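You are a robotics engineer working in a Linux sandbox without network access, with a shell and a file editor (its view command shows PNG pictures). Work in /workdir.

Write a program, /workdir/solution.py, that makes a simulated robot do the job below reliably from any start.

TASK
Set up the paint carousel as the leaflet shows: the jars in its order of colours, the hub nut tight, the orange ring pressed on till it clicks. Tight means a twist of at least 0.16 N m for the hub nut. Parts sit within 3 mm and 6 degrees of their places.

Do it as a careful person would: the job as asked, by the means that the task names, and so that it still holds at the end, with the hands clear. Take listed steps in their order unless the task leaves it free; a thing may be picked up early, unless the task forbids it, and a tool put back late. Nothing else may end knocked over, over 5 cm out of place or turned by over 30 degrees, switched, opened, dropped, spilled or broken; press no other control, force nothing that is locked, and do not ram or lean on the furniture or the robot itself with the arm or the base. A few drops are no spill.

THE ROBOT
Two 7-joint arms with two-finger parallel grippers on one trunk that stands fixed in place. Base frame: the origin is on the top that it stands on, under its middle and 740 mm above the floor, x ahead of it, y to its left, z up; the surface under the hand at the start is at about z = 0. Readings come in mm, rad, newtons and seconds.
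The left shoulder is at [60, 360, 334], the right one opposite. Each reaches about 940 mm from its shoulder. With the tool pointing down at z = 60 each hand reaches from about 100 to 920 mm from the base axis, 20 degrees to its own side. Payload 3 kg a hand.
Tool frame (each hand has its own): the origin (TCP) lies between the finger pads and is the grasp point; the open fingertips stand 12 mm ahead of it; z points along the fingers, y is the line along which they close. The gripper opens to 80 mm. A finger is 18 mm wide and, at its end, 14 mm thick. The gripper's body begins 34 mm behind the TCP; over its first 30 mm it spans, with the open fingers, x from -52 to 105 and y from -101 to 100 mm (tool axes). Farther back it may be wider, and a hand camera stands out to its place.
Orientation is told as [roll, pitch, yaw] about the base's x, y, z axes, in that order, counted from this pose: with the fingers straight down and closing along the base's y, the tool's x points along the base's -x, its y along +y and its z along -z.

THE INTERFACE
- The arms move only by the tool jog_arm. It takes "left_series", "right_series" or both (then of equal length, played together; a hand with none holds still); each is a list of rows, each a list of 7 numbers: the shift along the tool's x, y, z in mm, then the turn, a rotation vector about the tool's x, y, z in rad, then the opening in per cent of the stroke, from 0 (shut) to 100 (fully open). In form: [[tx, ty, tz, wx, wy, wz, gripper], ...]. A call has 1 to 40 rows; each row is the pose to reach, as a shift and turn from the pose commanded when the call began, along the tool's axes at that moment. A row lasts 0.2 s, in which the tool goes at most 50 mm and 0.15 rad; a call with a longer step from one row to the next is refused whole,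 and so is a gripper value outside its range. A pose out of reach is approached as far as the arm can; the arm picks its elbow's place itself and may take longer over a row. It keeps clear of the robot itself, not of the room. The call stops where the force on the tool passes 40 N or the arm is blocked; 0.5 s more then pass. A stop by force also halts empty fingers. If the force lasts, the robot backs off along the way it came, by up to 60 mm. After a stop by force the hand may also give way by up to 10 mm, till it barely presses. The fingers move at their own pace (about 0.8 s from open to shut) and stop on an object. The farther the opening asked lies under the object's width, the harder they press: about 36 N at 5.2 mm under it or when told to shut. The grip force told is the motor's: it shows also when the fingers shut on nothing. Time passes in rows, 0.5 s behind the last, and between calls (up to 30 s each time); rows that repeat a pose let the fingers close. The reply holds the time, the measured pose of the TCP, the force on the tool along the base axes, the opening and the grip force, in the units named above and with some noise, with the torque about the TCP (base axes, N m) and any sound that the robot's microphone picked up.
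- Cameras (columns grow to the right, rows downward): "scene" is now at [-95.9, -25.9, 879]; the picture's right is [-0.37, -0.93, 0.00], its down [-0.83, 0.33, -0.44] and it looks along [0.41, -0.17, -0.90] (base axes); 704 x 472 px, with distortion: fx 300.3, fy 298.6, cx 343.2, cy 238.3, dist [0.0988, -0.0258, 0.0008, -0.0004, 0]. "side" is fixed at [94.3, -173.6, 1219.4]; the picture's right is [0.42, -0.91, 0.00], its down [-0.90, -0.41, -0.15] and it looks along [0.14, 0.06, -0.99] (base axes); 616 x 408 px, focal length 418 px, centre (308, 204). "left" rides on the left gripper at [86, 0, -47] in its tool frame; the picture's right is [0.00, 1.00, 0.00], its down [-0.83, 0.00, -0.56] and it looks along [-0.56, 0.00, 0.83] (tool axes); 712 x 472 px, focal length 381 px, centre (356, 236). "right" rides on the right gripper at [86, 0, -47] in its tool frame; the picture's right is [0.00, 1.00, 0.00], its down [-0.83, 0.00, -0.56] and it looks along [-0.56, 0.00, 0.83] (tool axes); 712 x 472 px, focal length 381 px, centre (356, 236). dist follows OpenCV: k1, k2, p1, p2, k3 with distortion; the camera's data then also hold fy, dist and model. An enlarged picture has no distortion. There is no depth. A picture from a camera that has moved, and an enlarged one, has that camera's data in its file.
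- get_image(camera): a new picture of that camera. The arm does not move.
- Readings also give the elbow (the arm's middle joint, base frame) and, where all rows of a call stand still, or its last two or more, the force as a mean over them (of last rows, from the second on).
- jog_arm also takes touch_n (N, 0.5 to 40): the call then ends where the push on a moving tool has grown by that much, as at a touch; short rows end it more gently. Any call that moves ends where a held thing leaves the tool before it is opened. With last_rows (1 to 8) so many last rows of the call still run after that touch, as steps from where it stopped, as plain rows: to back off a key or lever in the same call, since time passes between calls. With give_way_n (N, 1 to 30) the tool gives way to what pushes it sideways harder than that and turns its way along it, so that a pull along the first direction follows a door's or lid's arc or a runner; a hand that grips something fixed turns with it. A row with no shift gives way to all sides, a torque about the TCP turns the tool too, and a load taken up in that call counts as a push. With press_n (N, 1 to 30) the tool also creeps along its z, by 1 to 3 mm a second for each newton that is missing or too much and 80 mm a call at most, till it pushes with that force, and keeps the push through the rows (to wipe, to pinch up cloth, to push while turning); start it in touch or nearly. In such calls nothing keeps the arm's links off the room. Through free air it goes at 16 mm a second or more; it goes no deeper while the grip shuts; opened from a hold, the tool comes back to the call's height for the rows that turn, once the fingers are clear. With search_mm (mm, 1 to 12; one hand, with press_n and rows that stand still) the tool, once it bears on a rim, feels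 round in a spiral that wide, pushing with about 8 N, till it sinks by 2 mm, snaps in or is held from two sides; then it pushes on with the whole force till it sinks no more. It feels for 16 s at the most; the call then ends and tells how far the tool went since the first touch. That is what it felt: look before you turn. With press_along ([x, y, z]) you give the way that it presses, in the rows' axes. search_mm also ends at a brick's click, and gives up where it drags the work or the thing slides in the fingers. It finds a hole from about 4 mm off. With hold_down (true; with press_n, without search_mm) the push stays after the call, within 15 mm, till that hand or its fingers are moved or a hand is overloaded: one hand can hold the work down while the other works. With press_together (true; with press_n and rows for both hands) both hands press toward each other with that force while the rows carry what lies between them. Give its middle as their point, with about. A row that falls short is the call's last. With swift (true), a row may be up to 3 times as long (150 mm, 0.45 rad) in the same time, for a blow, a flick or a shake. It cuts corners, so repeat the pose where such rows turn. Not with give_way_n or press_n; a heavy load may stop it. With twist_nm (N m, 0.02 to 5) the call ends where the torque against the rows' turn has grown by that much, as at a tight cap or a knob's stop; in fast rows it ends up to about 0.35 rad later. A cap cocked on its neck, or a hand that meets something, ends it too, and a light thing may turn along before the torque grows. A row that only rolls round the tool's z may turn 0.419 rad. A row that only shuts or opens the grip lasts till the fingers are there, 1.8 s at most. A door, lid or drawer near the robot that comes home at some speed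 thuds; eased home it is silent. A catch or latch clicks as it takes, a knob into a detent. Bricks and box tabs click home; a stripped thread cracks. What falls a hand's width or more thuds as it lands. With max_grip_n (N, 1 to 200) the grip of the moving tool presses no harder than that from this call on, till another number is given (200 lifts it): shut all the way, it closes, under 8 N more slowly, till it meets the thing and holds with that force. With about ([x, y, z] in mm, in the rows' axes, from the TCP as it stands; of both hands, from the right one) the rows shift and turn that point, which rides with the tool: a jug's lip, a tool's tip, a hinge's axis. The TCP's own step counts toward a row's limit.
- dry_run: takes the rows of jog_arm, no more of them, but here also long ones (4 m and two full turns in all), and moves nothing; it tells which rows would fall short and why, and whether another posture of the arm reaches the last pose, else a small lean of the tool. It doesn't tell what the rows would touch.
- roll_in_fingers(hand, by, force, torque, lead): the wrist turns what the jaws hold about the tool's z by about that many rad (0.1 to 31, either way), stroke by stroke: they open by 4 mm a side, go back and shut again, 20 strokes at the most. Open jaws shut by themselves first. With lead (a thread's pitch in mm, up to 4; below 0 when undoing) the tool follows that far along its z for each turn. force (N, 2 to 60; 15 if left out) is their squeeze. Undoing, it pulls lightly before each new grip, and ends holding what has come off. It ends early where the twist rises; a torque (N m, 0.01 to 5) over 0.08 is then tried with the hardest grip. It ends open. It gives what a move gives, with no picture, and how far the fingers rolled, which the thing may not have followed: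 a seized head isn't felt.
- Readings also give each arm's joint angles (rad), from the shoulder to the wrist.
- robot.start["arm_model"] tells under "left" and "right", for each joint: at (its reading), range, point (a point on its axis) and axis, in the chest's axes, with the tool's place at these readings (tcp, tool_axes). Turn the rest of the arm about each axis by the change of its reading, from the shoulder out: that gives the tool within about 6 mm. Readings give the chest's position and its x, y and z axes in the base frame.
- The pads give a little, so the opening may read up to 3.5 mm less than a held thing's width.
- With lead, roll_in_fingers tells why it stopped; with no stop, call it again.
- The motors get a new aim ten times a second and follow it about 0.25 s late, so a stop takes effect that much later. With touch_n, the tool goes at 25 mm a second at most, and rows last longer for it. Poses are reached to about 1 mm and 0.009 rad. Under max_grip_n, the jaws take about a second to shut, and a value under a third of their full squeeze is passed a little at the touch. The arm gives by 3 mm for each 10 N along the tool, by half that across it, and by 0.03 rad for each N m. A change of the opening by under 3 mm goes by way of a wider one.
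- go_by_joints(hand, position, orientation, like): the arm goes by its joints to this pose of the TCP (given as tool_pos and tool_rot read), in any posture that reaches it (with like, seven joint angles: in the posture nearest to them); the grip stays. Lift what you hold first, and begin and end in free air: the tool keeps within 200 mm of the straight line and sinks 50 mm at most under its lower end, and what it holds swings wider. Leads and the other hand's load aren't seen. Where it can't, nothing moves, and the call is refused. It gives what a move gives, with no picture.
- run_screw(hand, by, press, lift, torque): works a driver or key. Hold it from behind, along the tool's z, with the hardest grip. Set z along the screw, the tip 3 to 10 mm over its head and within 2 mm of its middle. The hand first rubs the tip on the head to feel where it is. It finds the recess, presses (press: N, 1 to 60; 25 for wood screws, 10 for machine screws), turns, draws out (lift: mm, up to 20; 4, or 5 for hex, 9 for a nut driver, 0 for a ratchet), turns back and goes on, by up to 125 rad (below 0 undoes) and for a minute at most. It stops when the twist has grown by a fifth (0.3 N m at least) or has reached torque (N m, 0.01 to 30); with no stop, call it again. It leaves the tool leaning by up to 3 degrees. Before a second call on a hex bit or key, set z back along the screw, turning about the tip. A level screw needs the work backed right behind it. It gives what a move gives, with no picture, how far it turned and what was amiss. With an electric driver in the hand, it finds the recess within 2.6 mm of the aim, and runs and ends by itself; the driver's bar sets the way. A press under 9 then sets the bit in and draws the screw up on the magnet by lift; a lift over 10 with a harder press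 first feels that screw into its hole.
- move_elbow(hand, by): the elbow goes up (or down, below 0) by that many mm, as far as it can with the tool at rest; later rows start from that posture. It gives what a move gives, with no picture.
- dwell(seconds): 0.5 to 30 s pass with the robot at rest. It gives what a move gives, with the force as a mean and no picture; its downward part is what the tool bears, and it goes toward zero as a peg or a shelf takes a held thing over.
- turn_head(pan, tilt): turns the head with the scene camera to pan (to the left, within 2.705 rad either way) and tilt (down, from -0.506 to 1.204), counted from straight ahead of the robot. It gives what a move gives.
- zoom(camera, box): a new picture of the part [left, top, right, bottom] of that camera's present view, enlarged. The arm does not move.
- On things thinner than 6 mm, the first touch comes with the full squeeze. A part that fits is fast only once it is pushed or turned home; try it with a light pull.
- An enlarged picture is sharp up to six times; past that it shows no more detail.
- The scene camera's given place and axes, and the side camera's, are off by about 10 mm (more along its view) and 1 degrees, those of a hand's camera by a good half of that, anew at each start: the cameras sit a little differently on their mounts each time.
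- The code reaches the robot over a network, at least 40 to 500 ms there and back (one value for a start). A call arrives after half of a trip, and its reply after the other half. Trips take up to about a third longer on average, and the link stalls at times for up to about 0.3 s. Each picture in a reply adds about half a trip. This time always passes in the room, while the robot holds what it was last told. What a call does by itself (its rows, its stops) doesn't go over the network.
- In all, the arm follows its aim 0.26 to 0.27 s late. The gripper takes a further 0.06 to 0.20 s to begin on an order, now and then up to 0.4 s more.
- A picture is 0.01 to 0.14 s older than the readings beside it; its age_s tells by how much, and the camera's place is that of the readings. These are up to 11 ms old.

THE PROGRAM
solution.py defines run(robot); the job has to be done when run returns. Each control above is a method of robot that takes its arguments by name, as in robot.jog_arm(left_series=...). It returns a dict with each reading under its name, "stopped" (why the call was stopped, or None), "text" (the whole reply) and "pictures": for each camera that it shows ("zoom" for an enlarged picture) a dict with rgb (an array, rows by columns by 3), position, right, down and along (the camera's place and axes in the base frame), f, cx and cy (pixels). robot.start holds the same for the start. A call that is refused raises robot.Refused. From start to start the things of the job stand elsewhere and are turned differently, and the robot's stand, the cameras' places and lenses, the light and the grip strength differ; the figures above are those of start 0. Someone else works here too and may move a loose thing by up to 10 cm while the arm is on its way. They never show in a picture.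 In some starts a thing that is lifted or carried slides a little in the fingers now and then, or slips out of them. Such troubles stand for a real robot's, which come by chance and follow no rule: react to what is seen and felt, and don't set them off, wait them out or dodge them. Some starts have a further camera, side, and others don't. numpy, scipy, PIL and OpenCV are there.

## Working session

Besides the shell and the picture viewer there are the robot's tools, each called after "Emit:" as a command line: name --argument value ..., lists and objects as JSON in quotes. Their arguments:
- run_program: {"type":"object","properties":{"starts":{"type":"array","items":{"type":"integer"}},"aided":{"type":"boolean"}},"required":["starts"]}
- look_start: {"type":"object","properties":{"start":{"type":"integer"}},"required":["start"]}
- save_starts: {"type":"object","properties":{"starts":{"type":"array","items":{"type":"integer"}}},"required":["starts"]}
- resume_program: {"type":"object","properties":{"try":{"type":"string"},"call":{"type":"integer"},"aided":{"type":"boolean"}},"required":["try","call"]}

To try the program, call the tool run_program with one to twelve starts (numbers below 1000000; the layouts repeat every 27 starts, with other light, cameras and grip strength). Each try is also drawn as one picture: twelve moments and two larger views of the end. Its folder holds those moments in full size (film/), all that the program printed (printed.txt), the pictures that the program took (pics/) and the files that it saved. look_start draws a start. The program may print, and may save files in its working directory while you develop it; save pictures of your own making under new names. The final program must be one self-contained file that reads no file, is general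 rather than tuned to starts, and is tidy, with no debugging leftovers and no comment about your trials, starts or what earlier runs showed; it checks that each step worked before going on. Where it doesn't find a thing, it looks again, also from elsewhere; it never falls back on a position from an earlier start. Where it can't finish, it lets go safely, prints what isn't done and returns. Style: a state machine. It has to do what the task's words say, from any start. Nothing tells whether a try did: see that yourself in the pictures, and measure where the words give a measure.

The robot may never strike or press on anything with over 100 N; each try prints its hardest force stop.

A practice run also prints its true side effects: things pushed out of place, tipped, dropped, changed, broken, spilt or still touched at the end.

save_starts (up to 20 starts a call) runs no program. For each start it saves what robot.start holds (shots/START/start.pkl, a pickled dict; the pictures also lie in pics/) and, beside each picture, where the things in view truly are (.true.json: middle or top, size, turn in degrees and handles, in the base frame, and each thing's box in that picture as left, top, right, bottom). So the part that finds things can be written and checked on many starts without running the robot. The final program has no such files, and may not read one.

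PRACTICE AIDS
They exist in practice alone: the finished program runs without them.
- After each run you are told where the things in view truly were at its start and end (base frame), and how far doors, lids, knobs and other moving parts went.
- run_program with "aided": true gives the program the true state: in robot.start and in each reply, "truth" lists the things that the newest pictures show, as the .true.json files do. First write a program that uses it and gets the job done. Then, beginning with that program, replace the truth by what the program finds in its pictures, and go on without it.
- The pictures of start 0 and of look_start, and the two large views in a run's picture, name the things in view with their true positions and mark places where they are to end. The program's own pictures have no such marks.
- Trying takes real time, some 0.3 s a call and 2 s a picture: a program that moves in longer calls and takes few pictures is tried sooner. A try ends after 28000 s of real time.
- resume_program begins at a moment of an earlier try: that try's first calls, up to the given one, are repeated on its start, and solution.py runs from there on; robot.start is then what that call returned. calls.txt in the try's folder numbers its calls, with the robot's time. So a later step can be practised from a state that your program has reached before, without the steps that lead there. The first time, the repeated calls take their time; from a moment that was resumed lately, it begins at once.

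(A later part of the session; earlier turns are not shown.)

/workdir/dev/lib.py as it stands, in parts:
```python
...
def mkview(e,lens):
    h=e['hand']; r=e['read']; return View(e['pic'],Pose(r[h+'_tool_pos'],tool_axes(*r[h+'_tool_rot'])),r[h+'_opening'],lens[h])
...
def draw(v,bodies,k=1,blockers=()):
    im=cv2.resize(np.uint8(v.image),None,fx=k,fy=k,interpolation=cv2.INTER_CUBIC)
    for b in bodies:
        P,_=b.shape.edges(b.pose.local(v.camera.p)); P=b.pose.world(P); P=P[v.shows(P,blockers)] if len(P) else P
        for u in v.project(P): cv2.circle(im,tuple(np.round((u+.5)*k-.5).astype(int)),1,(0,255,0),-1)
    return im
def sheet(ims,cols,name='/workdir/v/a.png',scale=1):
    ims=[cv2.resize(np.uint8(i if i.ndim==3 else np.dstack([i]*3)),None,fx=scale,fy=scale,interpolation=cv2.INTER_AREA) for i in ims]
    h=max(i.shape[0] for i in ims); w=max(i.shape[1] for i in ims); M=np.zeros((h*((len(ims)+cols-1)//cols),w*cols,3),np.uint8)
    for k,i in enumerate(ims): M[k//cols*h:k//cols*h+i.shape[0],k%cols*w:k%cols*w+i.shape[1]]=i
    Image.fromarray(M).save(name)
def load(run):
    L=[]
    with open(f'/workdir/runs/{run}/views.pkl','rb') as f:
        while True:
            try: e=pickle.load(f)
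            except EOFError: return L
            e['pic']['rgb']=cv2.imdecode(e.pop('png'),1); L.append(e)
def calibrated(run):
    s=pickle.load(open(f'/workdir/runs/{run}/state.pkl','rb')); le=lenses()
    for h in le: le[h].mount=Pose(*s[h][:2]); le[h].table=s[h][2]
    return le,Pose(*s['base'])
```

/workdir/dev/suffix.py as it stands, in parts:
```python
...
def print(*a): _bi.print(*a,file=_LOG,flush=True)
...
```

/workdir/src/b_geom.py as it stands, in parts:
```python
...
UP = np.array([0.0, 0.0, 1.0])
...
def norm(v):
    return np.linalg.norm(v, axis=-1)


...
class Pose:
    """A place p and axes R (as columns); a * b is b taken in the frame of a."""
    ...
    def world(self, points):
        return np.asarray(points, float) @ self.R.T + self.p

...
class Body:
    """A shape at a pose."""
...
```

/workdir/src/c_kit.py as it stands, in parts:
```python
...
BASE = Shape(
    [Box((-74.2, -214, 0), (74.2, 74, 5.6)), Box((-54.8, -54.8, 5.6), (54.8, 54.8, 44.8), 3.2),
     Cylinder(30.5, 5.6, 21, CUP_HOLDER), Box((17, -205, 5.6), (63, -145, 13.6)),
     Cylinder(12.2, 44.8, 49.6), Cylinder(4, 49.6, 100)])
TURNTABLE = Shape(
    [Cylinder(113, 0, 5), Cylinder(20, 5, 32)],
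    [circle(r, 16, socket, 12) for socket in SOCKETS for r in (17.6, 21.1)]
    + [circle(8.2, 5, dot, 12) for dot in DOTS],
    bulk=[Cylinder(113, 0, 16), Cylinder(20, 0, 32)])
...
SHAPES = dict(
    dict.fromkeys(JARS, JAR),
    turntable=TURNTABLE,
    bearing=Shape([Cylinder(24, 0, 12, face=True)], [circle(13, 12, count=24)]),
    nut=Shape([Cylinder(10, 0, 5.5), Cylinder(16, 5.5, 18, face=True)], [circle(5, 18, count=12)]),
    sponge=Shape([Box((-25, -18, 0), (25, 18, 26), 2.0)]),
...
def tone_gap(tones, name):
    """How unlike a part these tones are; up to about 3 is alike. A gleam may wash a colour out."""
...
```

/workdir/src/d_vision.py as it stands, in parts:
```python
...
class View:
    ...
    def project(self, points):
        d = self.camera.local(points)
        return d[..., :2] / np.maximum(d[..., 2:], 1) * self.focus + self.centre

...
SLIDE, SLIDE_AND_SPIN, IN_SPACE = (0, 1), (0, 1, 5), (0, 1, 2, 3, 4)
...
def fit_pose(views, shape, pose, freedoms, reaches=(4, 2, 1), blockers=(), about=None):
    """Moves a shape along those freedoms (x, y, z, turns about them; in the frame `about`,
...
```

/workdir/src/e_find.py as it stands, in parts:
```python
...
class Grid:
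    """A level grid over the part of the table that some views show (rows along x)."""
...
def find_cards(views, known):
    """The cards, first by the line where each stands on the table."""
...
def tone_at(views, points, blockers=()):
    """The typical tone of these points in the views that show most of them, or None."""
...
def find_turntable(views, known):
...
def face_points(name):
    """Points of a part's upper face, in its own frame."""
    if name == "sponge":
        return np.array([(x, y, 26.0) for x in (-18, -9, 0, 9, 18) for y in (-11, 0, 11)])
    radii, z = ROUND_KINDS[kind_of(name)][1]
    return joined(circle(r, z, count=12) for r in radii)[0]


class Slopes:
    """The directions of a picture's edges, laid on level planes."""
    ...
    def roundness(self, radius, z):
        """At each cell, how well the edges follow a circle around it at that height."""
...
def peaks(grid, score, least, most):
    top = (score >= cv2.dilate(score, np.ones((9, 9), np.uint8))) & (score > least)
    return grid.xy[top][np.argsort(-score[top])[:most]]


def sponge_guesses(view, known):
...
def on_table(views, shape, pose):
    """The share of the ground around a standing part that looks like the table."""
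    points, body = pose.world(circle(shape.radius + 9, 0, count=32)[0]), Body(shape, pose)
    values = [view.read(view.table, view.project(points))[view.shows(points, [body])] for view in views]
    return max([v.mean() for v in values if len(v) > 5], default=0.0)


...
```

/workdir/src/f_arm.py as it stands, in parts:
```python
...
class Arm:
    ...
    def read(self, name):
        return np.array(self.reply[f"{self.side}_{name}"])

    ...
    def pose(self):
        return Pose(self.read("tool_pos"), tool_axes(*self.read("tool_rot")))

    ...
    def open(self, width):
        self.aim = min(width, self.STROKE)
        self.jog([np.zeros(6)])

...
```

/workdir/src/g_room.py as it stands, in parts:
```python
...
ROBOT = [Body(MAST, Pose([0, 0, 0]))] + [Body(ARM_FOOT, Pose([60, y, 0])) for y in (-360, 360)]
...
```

```bash
cd /workdir; cat src/f_arm.py src/g_room.py src/h_job.py
```

```text
# ---------------------------------------------------------------- the arms

class Trouble(Exception):
    """A step did not go as planned."""


def subdivided(path, step, turn=0.13):
    """The poses after the first of a path, at most `step` and `turn` apart."""
    poses = []
    for a, b in zip(path, path[1:]):
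        rotation = rotvec_of(a.R.T @ b.R)
        count = int(max(norm(b.p - a.p) / step, norm(rotation) / turn)) + 1
        poses += [Pose(a.p + share * (b.p - a.p), a.R @ turned(share * rotation))
                  for share in np.arange(1, count + 1) / count]
    return poses


def offset(a, b):
    """How far apart two poses are: distance and angle."""
    return norm(a.p - b.p), norm(rotvec_of(a.R.T @ b.R))


def camera_pose(target, distance, yaw, pitch=0.0):
    """The tool's pose from which its camera looks at that point."""
    axes = tool_axes(0, pitch, yaw)
    return Pose(target - axes @ (distance * CAMERA_AIM + CAMERA_PLACE), axes)


class Arm:
    """One arm with its gripper and camera."""

    STROKE = 80.0
    WRIST_MIDDLE, WRIST_SPAN = -0.785, 2.86  # of the left arm; the right one is its mirror image

    def __init__(self, robot, side):
        self.robot, self.side, self.reply = robot, side, robot.start
        self.sign = 1 if side == "left" else -1
        self.shoulder = np.array([60.0, 360.0 * self.sign, 0.0])
        self.rest = self.from_polar([484, 1.05 * self.sign, 410, 0, 0, 0])
        self.lens, self.aim, self.sounds = Lens(), self.STROKE, []

    def read(self, name):
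        return np.array(self.reply[f"{self.side}_{name}"])

    @property
    def pose(self):
        return Pose(self.read("tool_pos"), tool_axes(*self.read("tool_rot")))

    @property
    def opening(self):
        return float(self.read("opening"))

    def polar(self, pose):
        """Radius and azimuth about the shoulder, height, roll, pitch and the wrist's turn."""
        d, (roll, pitch, yaw) = pose.p - self.shoulder, tool_angles(pose.R)
        azimuth = bearing_of(d)
        return np.array([norm(d[:2]), azimuth, d[2], roll, pitch,
                         wrap(yaw - azimuth, self.WRIST_MIDDLE * self.sign)])

    def from_polar(self, polar):
        radius, azimuth, z, roll, pitch, wrist = polar
        return Pose(self.shoulder + radius * heading(azimuth) + z * UP, tool_axes(roll, pitch, wrist + azimuth))

    def swing(self, stops):
        """A path round the shoulder, after the first of these poses; the wrist stays within its range."""
        path, polars = [], [self.polar(stop) for stop in stops]
        for a, b in zip(polars, polars[1:]):
            count = int(max(abs(b[1] - a[1]) / 0.4, abs(b[5] - a[5]) / 1.5)) + 1
            path += [self.from_polar(a + (b - a) * (k + 1) / count) for k in range(count)]
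        return path

    def series(self, rows):
        return {f"{self.side}_series": [[*map(float, row), 100 * self.aim / self.STROKE] for row in rows]}

    def rows_through(self, poses):
        rows, turn, back = [], np.zeros(3), self.pose.inverse()
        for pose in poses:
            local = back * pose
            ways = rotvec_of(local.R) + 2 * np.pi * np.arange(-1, 2)[:, None] * unit(rotvec_of(local.R))
            turn = ways[norm(ways - turn).argmin()]
            rows.append([*local.p, *turn])
        return rows

    def note(self, reply):
        self.reply = reply
        self.sounds += re.findall(r"heard: (.*)", reply["text"])
        return reply["stopped"]

    def jog(self, rows, **options):
        """Plays rows of shift and turn; returns why they stopped early, if they did."""
        return self.note(self.robot.jog_arm(**self.series(rows), **options))

    def rehearse(self, path):
        try:
            return self.robot.dry_run(**self.series(self.rows_through(path)))["text"]
        except self.robot.Refused:
            return "it would fall short"

    def can_follow(self, path):
        return "fall short" not in self.rehearse(path)

    def can_reach(self, pose):
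        """Whether any posture reaches that pose."""
        verdict = self.rehearse([pose])
        return "fall short" not in verdict or "another posture of the arm reaches" in verdict

    def jump(self, pose):
        """Goes to a pose by the joints, into the posture with the elbow upright, if it can."""
        radius, azimuth, z, _, _, wrist = self.polar(pose)
        shoulder, elbow = (radius - 470) / 370 - (z - 190) / 800, 2.45 - (radius - 470) / 245 - (z - 190) / 800
        like = [-azimuth * self.sign, shoulder, 0, elbow, 0, np.pi - shoulder - elbow, wrist * self.sign]
        try:
            self.note(self.robot.go_by_joints(hand=self.side, position=pose.p.tolist(), like=[float(q) for q in like],
                                              orientation=tool_angles(pose.R).tolist()))
        except self.robot.Refused:
            return False
        return offset(self.pose, pose)[0] < 10

    def follow(self, path, step=42.0, **options):
        """Moves along a path; returns why it stopped early, if it did."""
        while path:
            poses = subdivided([self.pose, *path], step)
            now, path = poses[:38], poses[38:]
            stopped = self.jog(self.rows_through(now + now[-1:]), **options)
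            if stopped:
                return stopped
            distance, angle = offset(self.pose, now[-1])
            if distance > 12 or angle > 0.06:
                raise Trouble(f"the {self.side} arm fell short of its aim")
        return None

    def go(self, path, step=42.0, **options):
        stopped = self.follow(path, step, **options)
        if stopped:
            raise Trouble(f"the {self.side} arm was stopped: {stopped}")

    def settle(self, pose, within=0.7):
        """Takes out what is left between the tool and a pose near by."""
        for _ in range(2):
            distance, angle = offset(self.pose.at_height(pose.p[2]), pose)
            if distance > within or angle > 0.01:
                self.go([pose])

    def press(self, force, **options):
        """Pushes down with that force, on the spot."""
        if self.pose.R[2, 2] > -0.999:
            options["press_along"] = [float(v) for v in -UP @ self.pose.R]
        return self.jog([np.zeros(6)] * 8, press_n=force, **options)

    def open(self, width):
        self.aim = min(width, self.STROKE)
        self.jog([np.zeros(6)])

    def shut(self, force):
        self.aim = 0.0
        self.jog([np.zeros(6)] * 2, max_grip_n=force)

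    def look(self):
        picture = self.robot.get_image(camera=self.side)["pictures"][self.side]
        return View(picture, self.pose, self.opening, self.lens)

# ---------------------------------------------------------------- the room

HAND = Shape([Box((-20, -102, -110), (20, 102, -34)), Box((-53, -18, -82), (-20, 18, -45)),
              Box((20, -15, -83), (112, 15, -44)), Box((-25, -103, -155), (25, 103, -113)),
              Cylinder(50, -215, -108), Cylinder(100, -370, -215)])
MAST = Shape([Cylinder(50, 0, 30), Box((-40, -25, 30), (72, 25, 104)),
              Cylinder(22, 104, 200, (-16, 0)), Cylinder(24, 200, 320, (-36, 0))])
ARM_FOOT = Shape([Box((-160, -98, 0), (5, 98, 20)), Cylinder(78, 0, 215), Cylinder(120, 215, 400)])
ROBOT = [Body(MAST, Pose([0, 0, 0]))] + [Body(ARM_FOOT, Pose([60, y, 0])) for y in (-360, 360)]

TRAVEL_HEIGHT = 185.0  # of the tool; what it holds then passes over the shaft and the jars
HOVER = 62.0  # over a grasp or a release, where the camera checks it


def hand_points(opening):
    return np.concatenate([finger_shape(min(opening, Arm.STROKE)).skin, HAND.skin])


def clearance(path, points, bodies, enough=25.0):
    """How near these points of the tool come to the bodies along a path, up to `enough`."""
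    swept = np.concatenate([pose.world(points) for pose in path[:1] + subdivided(path, 22.0, 0.2)])
    gap = enough if swept[:, 2].min() > 1.5 else 0.0
    for body in bodies:
        reach = np.hypot(body.shape.radius, body.shape.height / 2) + gap
        near = swept[norm(swept - body.middle) < reach]
        if len(near):
            gap = min(gap, body.distance(near).min())
    return gap


class Room:
    """Where things are believed to be."""

    def __init__(self):
        self.base, self.cards, self.parts = None, [], {}

    def fixed(self):
        return ROBOT + self.cards + ([Body(BASE, self.base)] if self.base else [])

    def body(self, name):
        return Body(SHAPES[name], self.parts[name])

    def bodies(self, but=()):
        return self.fixed() + [self.body(name) for name in self.parts if name not in but]

    def place_of(self, name, mounted=None):
        """Where the leaflet wants a part; the jars go by the turntable as it sits."""
        if name in JARS:
            index = JARS.index(name)
            return (mounted or self.parts["turntable"]) * Pose(SOCKETS[index], spun(index * np.pi / 6))
        return self.base * PLACES[name]

    def carousel(self):
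        """The bodies that the turntable and its jars will be."""
        mounted = self.place_of("turntable")
        return [Body(TURNTABLE, mounted)] + [Body(JAR, self.place_of(name, mounted)) for name in JARS]


# ---------------------------------------------------------------- planning

Way = namedtuple("Way", "route ladder")  # to the top of the ladder; down the ladder to its last pose
Move = namedtuple("Move", "arm way_in way_over")


def ladders(arm, pose, rise=HOVER):
    """Ways down to a pose from the travel height: straight, from farther out, from ahead."""
    hover = pose.shifted(rise * UP)
    top = hover.at_height(max(TRAVEL_HEIGHT, hover.p[2] + 1))
    outward = unit((pose.p - arm.shoulder) * [1, 1, 0])
    return [[top.shifted(shift), hover, pose] for shift in (0 * UP, 90 * outward, 100 * LEVEL[0])]


def routes(arm, start, end):
    """The stops between two poses at the travel height or over it: direct, or turning in the open."""
    a, b = arm.polar(start), arm.polar(end)
    azimuth = arm.sign * np.clip(arm.sign * (a[1] + b[1]) / 2, -0.7, 0.9)
    return [end], [arm.from_polar([460, azimuth, max(a[2], b[2], 230), *pose[3:]]) for pose in (a, b)] + [end]


def find_way(arm, before, pose, points, bodies, rise=HOVER):
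    """A way to a pose that keeps clear and that the arm can go after the path `before`."""
    start = before[-1] if before else arm.pose
    down = ladders(arm, pose, rise)
    for ladder, open_turn in ((down[0], 0), (down[0], 1), (down[1], 1), (down[2], 1)):
        route = routes(arm, start, ladder[0])[open_turn]
        if min(clearance([start] + route, points, bodies), clearance(ladder[:2], points, bodies)) < 5:
            continue
        path = before + route + ladder[1:]
        short = arm.falls_short(path)
        if not short:
            return Way(route, ladder)
        if short[0] >= len(path) - 2:
            break
    return None


def awkwardness(arm, pose):
    """How far from its ease a pose takes the arm; infinite where it is not worth asking."""
    radius, azimuth, _, _, pitch, wrist = arm.polar(pose)
    twist = abs(wrist - Arm.WRIST_MIDDLE * arm.sign)
    wrist_radius = norm((pose.world(-250 * UP) - arm.shoulder)[:2])
    if not 215 < wrist_radius < 900 or radius > 930:
        return np.inf
    return (max(340 - wrist_radius, 0) / 30 + max(wrist_radius - 650, 0) / 80 + 4 * max(twist - 2.3, 0)
            + 0.15 * twist + 4 * max(-arm.sign * azimuth - 1.15, 0) + 3 * abs(pitch))


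def grasps(name, pose, tilts):
    """Poses of the tool that hold a standing part."""
    height, count = GRIPS[kind_of(name)].height, 2 if name == "sponge" else 24
    return [Pose(pose.world(height * UP), tool_axes(0, tilt, pose.yaw + k * 2 * np.pi / count))
            for tilt in tilts for k in range(count)]


def rated(arm, poses, points, bodies):
    """(cost, pose) of those poses that the hand can come straight down to, the best first."""
    options = []
    for pose in poses:
        cost = awkwardness(arm, pose)
        if cost < np.inf:
            gap = clearance([pose, pose.shifted(HOVER * UP)], points, bodies)
            if gap > 3:
                options.append((cost + 40 / gap, pose))
    return sorted(options, key=lambda option: option[0])


def likeness_turns(name):
    """The turns about its axis that leave a part looking the same."""
    count = {"turntable": 1, "sponge": 2}.get(name, 24)
    return [Pose([0, 0, 0], spun(k * 2 * np.pi / count)) for k in range(count)]


def pose_key(pose):
    return tuple(np.round(np.append(pose.p / 4, 20 * pose.R[:2])).astype(int))


class Planner:
    """Finds how one arm takes a part from where it is to one of some goals."""

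    def __init__(self, arm, room, name, goals, picks):
        self.arm, self.part = arm, room.body(name)
        self.others = room.bodies(but=[name])
        grip = GRIPS[kind_of(name)]
        self.open_hand, self.let_go_hand = hand_points(grip.wide), hand_points(grip.loose)
        self.pairs, ratings = [], {}
        for goal in goals:
            beside = self.apart_from(Body(self.part.shape, goal))
            for pick_cost, pick in picks:
                for turn in likeness_turns(name):
                    put = goal * turn * self.part.pose.inverse() * pick
                    if pose_key(put) not in ratings:
                        ratings[pose_key(put)] = rated(arm, [put], self.let_go_hand, beside)
                    for put_cost, _ in ratings[pose_key(put)]:
                        wrist_travel = abs(arm.polar(put)[5] - arm.polar(pick)[5])
                        self.pairs.append((pick_cost + put_cost + 0.15 * wrist_travel, pick, put))
        self.pairs.sort(key=lambda pair: pair[0])

    def apart_from(self, body):
        """The other bodies, but for those that this one rests on."""
        return [other for other in self.others if other.distance(body.skin()).min() > 4]

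    @property
    def cost(self):
        return self.pairs[0][0] if self.pairs else np.inf

    def search(self, patience=14):
        ways_in, failed = {}, set()
        for _, pick, put in self.pairs:
            if pose_key(pick) in failed or pose_key(put) in failed:
                continue
            if len(failed) >= patience:
                break
            if pose_key(pick) not in ways_in:
                ways_in[pose_key(pick)] = find_way(self.arm, [], pick, self.open_hand, self.others)
            way_in = ways_in[pose_key(pick)]
            if not way_in:
                failed.add(pose_key(pick))
                continue
            loaded = np.concatenate([self.let_go_hand, pick.local(self.part.skin())])
            before = way_in.route + way_in.ladder[1:] + way_in.ladder[1::-1]
            way_over = find_way(self.arm, before, put, loaded, self.others)
            if way_over:
                return Move(self.arm, way_in, way_over)
            failed.add(pose_key(put))
        return None

# ---------------------------------------------------------------- the job

# Where the cameras survey the table from: side, the camera's place, the tool's pitch.
SURVEY = [("left", (400, 380, 480), 0.35), ("left", (200, 170, 480), 0.6),
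          ("right", (200, -170, 480), 0.6), ("right", (400, -250, 480), 0.35)]


class Job:
    def __init__(self, robot):
        self.arms = {side: Arm(robot, side) for side in ("left", "right")}
        self.arm, self.room, self.views = None, Room(), []

    def use(self, arm):
        """Makes this the arm at work; the other one goes to its rest."""
        if self.arm not in (None, arm):
            self.park()
        self.arm = arm

    def park(self):
        if offset(self.arm.pose, self.arm.rest)[0] > 20 and not self.travel(self.arm.rest):
            raise Trouble(f"the {self.arm.side} arm has no way to its rest")

    def travel(self, pose):
        """Takes the empty hand to a pose at the travel height or over it, if there is a way."""
        arm, bodies = self.arm, self.room.bodies()
        points = hand_points(arm.aim)
        here, there = clearance([arm.pose], points, bodies), clearance([pose], points, bodies)
        for stops in routes(arm, arm.pose, pose):
            path = arm.swing([arm.pose] + stops)
            if there > 5 and clearance([arm.pose] + path, points, bodies) >= min(here, there) - 3:
                if all(arm.jump(stop) for stop in stops):
                    return True
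                path = arm.swing([arm.pose] + stops)
                if arm.can_follow(path):
                    arm.go(path)
                    return True
        return False

    def look_from(self, pose):
        return [self.arm.look()] if self.arm.can_reach(pose) and self.travel(pose) else []

    def wake(self):
        for arm in self.arms.values():
            arm.go([arm.pose.at_height(arm.rest.p[2])])
        for arm in sorted(self.arms.values(), key=lambda arm: -arm.sign * arm.pose.p[1]):
            self.use(arm)
        return self.survey

    def survey(self):
        for side, place, pitch in SURVEY:
            self.use(self.arms[side])
            self.views += self.look_from(camera_pose(np.array(place), 0, 0, pitch))
        self.room.base = find_base(self.views)
        self.room.cards = find_cards(self.views, self.room.fixed())
        return self.calibrate

    def calibrate(self):
        fits = []
        for arm in (self.arms["right"], self.arms["left"]):
            self.use(arm)
            radius, azimuth = arm.polar(self.room.base * Pose([0, -55, 0]))[:2]
            views = []
            for wrist, z in ((1.4, 220), (-0.2, 185), (-1.8, 220)):
                views += self.look_from(arm.from_polar([max(radius, 350), azimuth, z, 0, 0.25, arm.sign * wrist]))
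            fits.append(fit_mount(views + [v for v in self.views if v.lens is arm.lens], arm.lens, self.room.base, ROBOT))
            self.views += views
            print(arm.side, len(views), fits[-1].pose.p, fits[-1].pose.yaw, fits[-1][1:], arm.lens.mount.p, rotvec_of(arm.lens.mount.R))
        return None

    def run(self):
        state = self.wake
        while state:
            state = state()


def run(robot):
    Job(robot).run()
```

```bash
cd /workdir; cat dev/suffix.py dev/lib.py; cat /tmp/t5.py; ls runs | tail -30
```

```text
# ---- dev only
import pickle as _pk, time as _tm, builtins as _bi, traceback as _tb
np.set_printoptions(precision=2,suppress=True,linewidth=200)
_LOG=open('log.txt','w'); _T0=_tm.time(); _N=[0]; _JOB=[None]
def print(*a): _bi.print(*a,file=_LOG,flush=True)
class _Spy:
    def __init__(s,r): s.r=r; s.start=r.start; s.Refused=r.Refused; s.last=r.start; s.n=0; s.dry=0
    def __getattr__(s,name):
        def call(**k):
            try: r=getattr(s.r,name)(**k)
            except s.r.Refused as e: print('    REFUSED',name,str(e)[:200]); raise
            s.n+=1
            if name=='dry_run':
                s.dry+=1
                if 'fall short' in r['text']: print('    dry',len(list(k.values())[0]),r['text'][r['text'].index('fall short'):][:230].replace('\n',' '))
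            elif name in('get_image','zoom'):
                pic=list(r['pictures'].values())[0]; _N[0]+=1
                e=dict(hand=k['camera'],pic=pic,truth=r.get('truth'),read={a:b for a,b in s.last.items() if a not in('pictures','text','truth','arm_model')},tag=_JOB[0].tag if _JOB[0] else '',name=getattr(_JOB[0],'name',None))
                ok,e['png']=cv2.imencode('.png',pic['rgb']); e['pic']={a:b for a,b in pic.items() if a!='rgb'}
                with open('views.pkl','ab') as f: _pk.dump(e,f)
                print('    pic',_N[0]-1,k['camera'])
            else:
                s.last=r; h=k.get('hand') or ('left' if 'left_series' in k else 'right')
                x=[l for l in r['text'].split('\n') if l.startswith(('heard','stopped')) or 'out of reach' in l]
                print('   ',s.n,r['clock'],name[:3],h[0],len(k.get(h+'_series',[])),{a:b for a,b in k.items() if 'series' not in a and a not in('like','position','orientation','hand')} or '',r[h+'_tool_pos'],r[h+'_tool_rot'],'F',r[h+'_contact_force'],'Mz',r[h+'_moment'][2],'o',r[h+'_opening'],'q3',r[h+'_joint angles'][2],*[l[:130] for l in x])
            return r
        return call
def _wrap(name):
    f=getattr(Job,name)
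    def g(self,*a,**k):
        self.tag=name; print(name.upper(),getattr(self,'name',''),'real %.0f'%(_tm.time()-_T0))
        try: return f(self,*a,**k)
        except Trouble as e: print('  TROUBLE',e); raise
    g.__name__=name; setattr(Job,name,g)
for _n in 'wake survey calibrate locate choose plan approach grasp carry seat set_down thread tighten snap_on release verify search recover inspect centre finish'.split():
    if hasattr(Job,_n): _wrap(_n)
def run(robot):
    spy=_Spy(robot); j=_JOB[0]=Job(spy); j.tag=''
    try: j.run()
    except Exception: print(_tb.format_exc()); _bi.print('CRASH',_tb.format_exc()[-300:])
    finally: _pk.dump({h:(a.lens.mount.p,a.lens.mount.R,a.lens.table) for h,a in j.arms.items()}|{'base':j.room.base and (j.room.base.p,j.room.base.R)},open('state.pkl','wb'))
    print('END calls',spy.n,'dry',spy.dry,'real %.0f'%(_tm.time()-_T0))
import os,sys,glob,pickle,time
os.environ['OMP_NUM_THREADS']='1'; os.environ['OPENBLAS_NUM_THREADS']='1'
for f in sorted(glob.glob('/workdir/src/*.py')): exec(compile(open(f).read(),f,'exec'))
from PIL import Image
np.set_printoptions(precision=2,suppress=True,linewidth=200)
def mkview(e,lens):
    h=e['hand']; r=e['read']; return View(e['pic'],Pose(r[h+'_tool_pos'],tool_axes(*r[h+'_tool_rot'])),r[h+'_opening'],lens[h])
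def lenses(): return {'left':Lens(),'right':Lens()}
def draw(v,bodies,k=1,blockers=()):
    im=cv2.resize(np.uint8(v.image),None,fx=k,fy=k,interpolation=cv2.INTER_CUBIC)
    for b in bodies:
        P,_=b.shape.edges(b.pose.local(v.camera.p)); P=b.pose.world(P); P=P[v.shows(P,blockers)] if len(P) else P
        for u in v.project(P): cv2.circle(im,tuple(np.round((u+.5)*k-.5).astype(int)),1,(0,255,0),-1)
    return im
def sheet(ims,cols,name='/workdir/v/a.png',scale=1):
    ims=[cv2.resize(np.uint8(i if i.ndim==3 else np.dstack([i]*3)),None,fx=scale,fy=scale,interpolation=cv2.INTER_AREA) for i in ims]
    h=max(i.shape[0] for i in ims); w=max(i.shape[1] for i in ims); M=np.zeros((h*((len(ims)+cols-1)//cols),w*cols,3),np.uint8)
    for k,i in enumerate(ims): M[k//cols*h:k//cols*h+i.shape[0],k%cols*w:k%cols*w+i.shape[1]]=i
    Image.fromarray(M).save(name)
def load(run):
    L=[]
    with open(f'/workdir/runs/{run}/views.pkl','rb') as f:
        while True:
            try: e=pickle.load(f)
            except EOFError: return L
            e['pic']['rgb']=cv2.imdecode(e.pop('png'),1); L.append(e)
def calibrated(run):
    s=pickle.load(open(f'/workdir/runs/{run}/state.pkl','rb')); le=lenses()
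    for h in le: le[h].mount=Pose(*s[h][:2]); le[h].table=s[h][2]
    return le,Pose(*s['base'])
exec(open('/workdir/dev/lib.py').read())
D,TR=pickle.load(open('/tmp/tones.pkl','rb'))
names=[n for n in STEPS if n!='turntable']; X={}
for s in map(int,sys.argv[1:]):
    run=f'026_start{s}'; L=load(run); le,base=calibrated(run); T=TR[s]
    V=[mkview(e,le) for e in L]; t=time.time(); B=ROBOT+[Body(BASE,base)]
    tt=find_turntable(V[:4],B); B.append(Body(TURNTABLE,tt)); C=find_cards(V[:4],B); B+=C; t1=time.time()
    S=sightings(V[:4],names,B); N=named(S,names,{})
    print(s,'tt',round(norm(tt.p-T['turntable'][0]),1),round(np.degrees(wrap(tt.yaw-T['turntable'][1])),1),'cards',[(np.round(c.pose.p[:2]).tolist(),round(float(bearing_of(c.pose.R[:,1])-np.pi/2),2)) for c in C],'t %.1f %.1f'%(t1-t,time.time()-t1),len(S),'missing',[n for n in names if n not in N],'bad',[(n,round(norm(N[n].p-T[n][0]),1)) for n in N if n in T and norm(N[n].p-T[n][0])>2])
    q={n:[x for x in S if x.pose is N[n]][0] for n in N}
    print('    ',' '.join('%s %s %.2f'%(n,q[n].tone,q[n].quality) for n in('nut','ring','sponge') if n in q),'| worst',[(n,round(float(q[n].quality),2),round(float(tone_gap(q[n].tone,n)),1)) for n in q if tone_gap(q[n].tone,n)+8*(1-q[n].quality)>4.5])
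    sheet([draw(v,B[3:]+[Body(SHAPES[n],p) for n,p in N.items()]) for v in V[:4]],2,f'v/s{s}.png')
    pickle.dump({n:(p.p,p.R) for n,p in (N|{'turntable':tt}).items()}|{'cards':[(c.pose.p,c.pose.R) for c in C]},open(f'runs/{run}/parts.pkl','wb'))
010_start11
010_start4
010_start8
011_start0
012_start0
013_start0
014_start0
015_start0
016_start0
017_start0
018_start0
019_start0
020_start0
021_start0
022_start0
023_start0
024_start0
025_start0
026_start27
026_start28
026_start29
026_start30
026_start31
026_start32
026_start33
026_start34
026_start35
026_start36
026_start37
026_start38
```

```bash
cd /workdir; ls v | head -80; ls shots; cat runs/026_start27/log.txt
```

```text
a.png
b.png
f0.png
f2.png
f7.png
f8.png
h0.png
h1.png
h2.png
h3.png
l00.png
l01.png
l02.png
l03.png
l04.png
l05.png
l06.png
l07.png
l08.png
l09.png
l10.png
l11.png
l12.png
l13.png
l14.png
l15.png
l16.png
l17.png
l18.png
leaf.png
m00.png
m01.png
m02.png
m03.png
m04.png
m05.png
m06.png
m07.png
m08.png
m09.png
m10.png
n00.png
n01.png
n02.png
n03.png
n04.png
n05.png
n06.png
n07.png
n08.png
n09.png
n10.png
n11.png
n12.png
n13.png
p_bearing.png
p_cup.png
p_jar.png
p_nut.png
p_ring.png
p_scrub.png
p_tt.png
p_tt2.png
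r0.png
r1.png
r2.png
s0.png
s1.png
s2.png
s27.png
s28.png
s29.png
s3.png
s30.png
s31.png
s32.png
s33.png
s34.png
s35.png
s36.png
0
1
10
11
12
13
2
3
4
5
6
7
8
9
WAKE  real 0
    1 1.2 jog l 2  [556.4, 218.7, 410.4] [0.0, -0.002, 0.0] F [-0.5, 0.3, 0.4] Mz 0.02 o 79.9 q3 0.084
    2 2.5 jog r 2  [494.5, -240.1, 411.1] [0.0, 0.0, 0.0] F [-0.2, 0.4, -0.2] Mz -0.03 o 80.1 q3 0.145
    3 5.6 go_ r 0  [300.4, -779.8, 410.0] [0.0, -0.003, -1.047] F [-0.3, 0.2, -0.2] Mz -0.02 o 80.1 q3 -0.026
SURVEY  real 2
    5 7.5 go_ l 0  [464.8, 380.4, 406.3] [0.002, 0.346, 0.004] F [0.0, 0.5, -0.8] Mz 0.01 o 79.9 q3 0.056
    pic 0 left
    8 12.2 go_ l 0  [244.6, 170.1, 392.9] [0.0, 0.599, -0.004] F [-1.0, 0.0, 0.2] Mz -0.02 o 79.9 q3 -0.66
    pic 1 left
    10 17.8 go_ l 0  [301.1, 779.6, 409.6] [-0.002, 0.002, 1.049] F [-0.3, 0.2, 0.2] Mz 0.02 o 79.9 q3 -0.033
    12 23.2 go_ r 0  [244.2, -169.9, 392.5] [-0.004, 0.597, -0.005] F [-0.2, -0.7, -0.8] Mz -0.04 o 80.1 q3 -0.66
    pic 2 right
    15 27.1 go_ r 0  [465.1, -250.2, 406.2] [0.003, 0.352, 0.0] F [0.7, -0.3, 0.1] Mz -0.05 o 80.1 q3 -0.143
    pic 3 right
CALIBRATE  real 40
    18 36.7 go_ r 0  [365.1, -188.6, 220.4] [-0.002, 0.25, -0.893] F [-0.6, 0.2, 0.3] Mz -0.01 o 80.1 q3 -0.161
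    pic 4 right
    21 40.8 go_ r 0  [365.5, -188.5, 184.8] [-0.002, 0.252, 0.711] F [0.2, -0.2, -0.5] Mz 0.0 o 80.1 q3 0.093
    pic 5 right
    24 44.9 go_ r 0  [365.5, -188.9, 220.3] [0.0, 0.249, 2.309] F [-0.6, -1.6, 0.1] Mz -0.01 o 80.1 q3 0.257
    pic 6 right
right 3 [ 320.11 -159.95    0.  ] 0.0009230627719789034 (np.float64(0.7110208227526663), 1969) [-3.79  1.33 -7.54] [-0.01  0.   -0.01]
    26 50.2 go_ r 0  [300.4, -779.9, 409.7] [0.004, 0.002, -1.047] F [0.0, 0.4, 0.2] Mz -0.01 o 80.1 q3 -0.049
    28 55.0 go_ l 0  [319.9, -214.3, 220.0] [0.0, 0.252, 0.253] F [0.1, 0.0, 0.2] Mz -0.01 o 79.9 q3 0.164
    pic 7 left
    31 59.1 go_ l 0  [320.0, -214.7, 184.5] [-0.002, 0.248, -1.348] F [0.2, -0.5, 0.2] Mz 0.02 o 79.9 q3 -0.14
    pic 8 left
    34 63.2 go_ l 0  [320.0, -214.2, 220.2] [0.0, 0.248, -2.946] F [-0.3, -0.6, -0.1] Mz 0.05 o 79.9 q3 -0.152
    pic 9 left
left 3 [ 320.06 -160.02    0.  ] 0.0037142787670945182 (np.float64(0.7283866575901974), 1469) [ 4.22  0.16 16.66] [ 0.  0. -0.]
END calls 35 dry 10 real 66
```

View /workdir/start0/pics/000_scene.png

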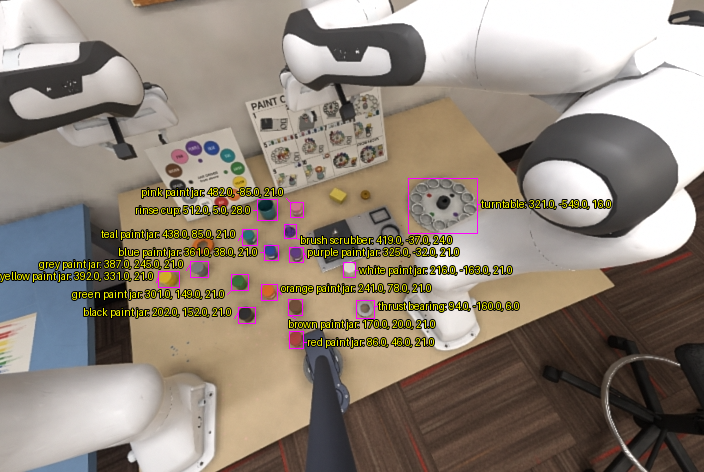

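```bash
cd /workdir; cat > /tmp/t6.py <<'E'
exec(open('/workdir/dev/lib.py').read())
D,TR=pickle.load(open('/tmp/tones.pkl','rb'))
for s in range(27,39):
    run=f'026_start{s}'; L=load(run); le,base=calibrated(run); T=TR[s]
    V=[mkview(e,le) for e in L]
    if s==31:
        p=T['scrubber'][0]; print('scrubber',p)
        for v in V[:4]:
            pts=Pose(p).world(face_points('scrubber')); t=tone_at([v],pts)
            if t is None: continue
            g=Grid([v],1.8); sl=Slopes(v,g); sc=sl.roundness(19.6,4); near=norm(g.xy-p[:2])<6
            print(t,tone_gap(t,'scrubber'),sc[near].max(),[ (np.round(xy).tolist()) for xy in peaks(g,sc,0.3,12)])
    if os.path.exists(f'runs/{run}/parts.pkl'):
        P=pickle.load(open(f'runs/{run}/parts.pkl','rb'))
        sp=Pose(*P['sponge']) if 'sponge' in P else (Pose([0,0,0]) if s!=27 else None)
        if s==27:
            for v in V[:4]:
                m=tone_gap(v.tones,'sponge'); print('27',[(th,int((m<th).sum())) for th in (1.7,2,2.5,3)])
            sheet([v.image for v in V[:4]]+[255*np.clip(1-tone_gap(v.tones,'sponge')/4,0,1) for v in V[:4]],4,scale=.6)
        else: print(s,[np.round(t,2).tolist() for t in (tone_at([v],sp.world(face_points('sponge'))) for v in V[:4]) if t is not None], 'yellow',[np.round(t,2).tolist() for t in (tone_at([v],Pose(*P['yellow']).world(face_points('yellow'))) for v in V[:4]) if t is not None][:1])
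E
python3 /tmp/t6.py
```

```text
27 [(1.7, 1850), (2, 2079), (2.5, 2552), (3, 112609)]
27 [(1.7, 174), (2, 243), (2.5, 408), (3, 157999)]
27 [(1.7, 827), (2, 865), (2.5, 995), (3, 163808)]
27 [(1.7, 1647), (2, 1899), (2.5, 2625), (3, 134700)]
28 [[0.10000000149011612, -0.0, -0.550000011920929]] yellow [[0.1599999964237213, 0.05000000074505806, -1.1399999856948853]]
29 [[0.15000000596046448, -0.009999999776482582, -0.5299999713897705], [0.10000000149011612, -0.009999999776482582, -0.5299999713897705]] yellow [[0.14000000059604645, 0.05000000074505806, -1.159999966621399]]
30 [[0.1899999976158142, -0.009999999776482582, -0.5099999904632568], [0.15000000596046448, -0.009999999776482582, -0.5199999809265137]] yellow [[0.11999999731779099, 0.03999999910593033, -0.7599999904632568]]
scrubber [236. 443.   0.]
[-1.32  0.22  0.93] 0.90711355 0.8034506 [[230.0, 108.0], [53.0, 227.0], [359.0, 489.0], [309.0, 290.0], [237.0, 443.0], [410.0, 236.0], [240.0, 234.0], [167.0, -126.0], [332.0, -90.0], [172.0, -117.0], [258.0, 567.0], [260.0, 556.0]]
31 [[0.10999999940395355, -0.009999999776482582, -0.5400000214576721]] yellow [[0.2199999988079071, 0.019999999552965164, -0.800000011920929]]
32 [[0.11999999731779099, -0.009999999776482582, -0.5400000214576721], [0.18000000715255737, -0.0, -0.5299999713897705]] yellow [[0.10999999940395355, 0.05000000074505806, -1.0800000429153442]]
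33 [[0.14000000059604645, -0.009999999776482582, -0.5199999809265137], [0.12999999523162842, -0.009999999776482582, -0.5199999809265137]] yellow [[0.10999999940395355, 0.05000000074505806, -1.190000057220459]]
34 [[0.18000000715255737, -0.009999999776482582, -0.5299999713897705], [0.15000000596046448, -0.009999999776482582, -0.5299999713897705]] yellow [[0.1599999964237213, 0.019999999552965164, -0.699999988079071]]
35 [[0.029999999329447746, -0.0, -0.5299999713897705], [0.2199999988079071, -0.009999999776482582, -0.5299999713897705]] yellow [[0.20000000298023224, 0.009999999776482582, -0.7699999809265137]]
36 [[0.10000000149011612, -0.009999999776482582, -0.5299999713897705], [-0.03999999910593033, -0.0, -0.5400000214576721], [0.10000000149011612, -0.009999999776482582, -0.5199999809265137]] yellow [[0.1599999964237213, 0.05000000074505806, -0.9700000286102295]]
37 [[0.1599999964237213, -0.009999999776482582, -0.5299999713897705], [0.05000000074505806, -0.0, -0.5299999713897705], [0.11999999731779099, -0.009999999776482582, -0.5199999809265137], [0.23000000417232513, -0.009999999776482582, -0.5299999713897705]] yellow [[-0.03999999910593033, 0.05999999865889549, -1.2000000476837158]]
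38 [[0.11999999731779099, -0.0, -0.5199999809265137], [-0.029999999329447746, -0.0, -0.5400000214576721]] yellow [[0.1899999976158142, 0.029999999329447746, -0.6399999856948853]]
```

View /workdir/v/a.png

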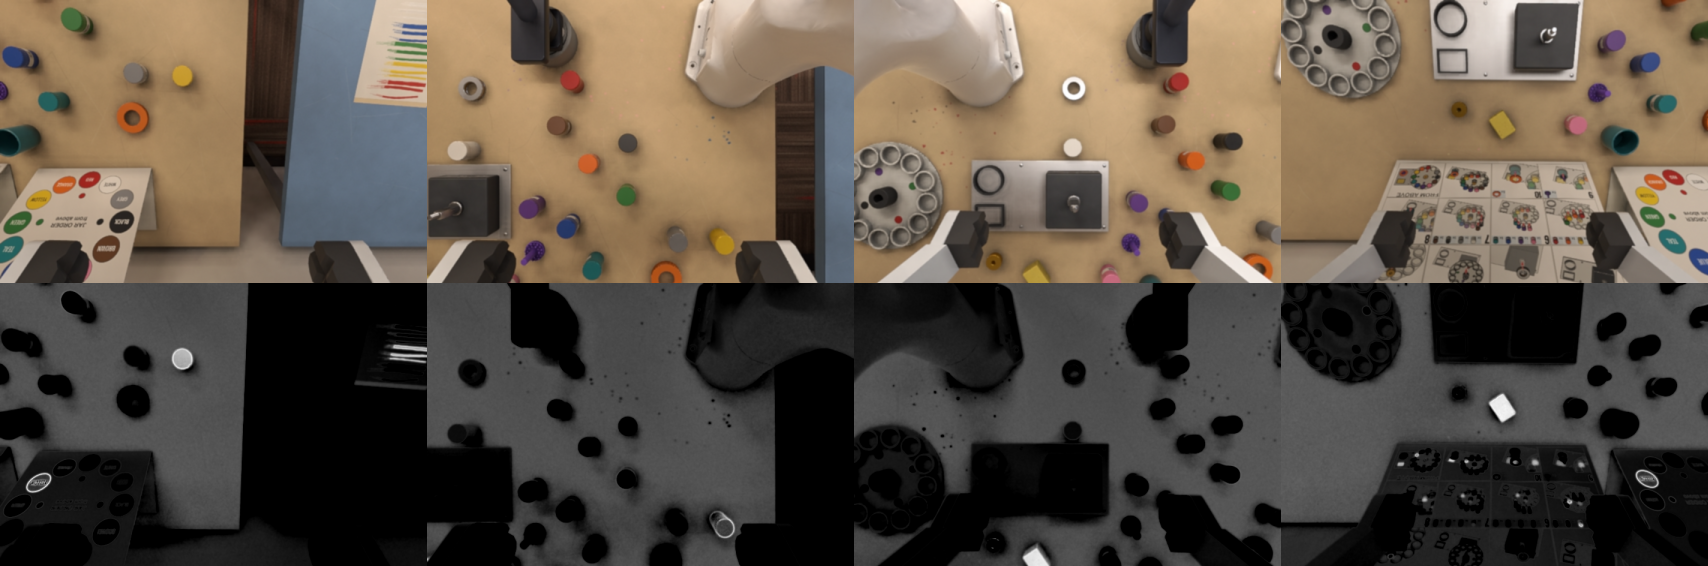

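```bash
cd /workdir; cat > /tmp/t6.py <<'E'
exec(open('/workdir/dev/lib.py').read())
s=27
run=f'026_start{s}'; L=load(run); le,base=calibrated(run)
V=[mkview(e,le) for e in L]; B=ROBOT+[Body(BASE,base)]
tt=find_turntable(V[:4],B); B.append(Body(TURNTABLE,tt)); C=find_cards(V[:4],B); B+=C
ims=[]
for v in V[:4]:
    for g in sponge_guesses(v,B):
        f=fit_pose(V[:4],SHAPES['sponge'],g,SLIDE_AND_SPIN,(4,2),B)
        print(g.p,g.yaw,f.pose.p,f.pose.yaw,f[1:],on_table(V[:4],SHAPES['sponge'],f.pose),tone_at([v],g.world(face_points('sponge'))))
        u=v.project(f.pose.p+13*UP).astype(int)*4; ims.append(draw(v,[Body(SHAPES['sponge'],f.pose)],4)[max(u[1]-150,0):u[1]+150,max(u[0]-150,0):u[0]+150])
sheet(ims,4)
E
python3 /tmp/t6.py
```

```text
[389.48 333.77   0.  ] 1.7453292519943295 [390.22 332.91   0.  ] 1.739845598130416 (np.float64(0.12837837837837837), 148) 1.0 [ 0.14  0.03 -0.73]
[ 481. -234.    0.] 0.6981317007977318 [ 484.19 -234.8     0.  ] 0.6301584992379503 (np.float64(0.27049180327868855), 122) 1.0 [-0.02 -0.   -0.56]
[ 485.01 -233.97    0.  ] 0.5235987755982988 [ 486.94 -234.07    0.  ] 0.5424550469115588 (np.float64(0.42735042735042733), 117) 1.0 [ 0.1  -0.   -0.55]
```

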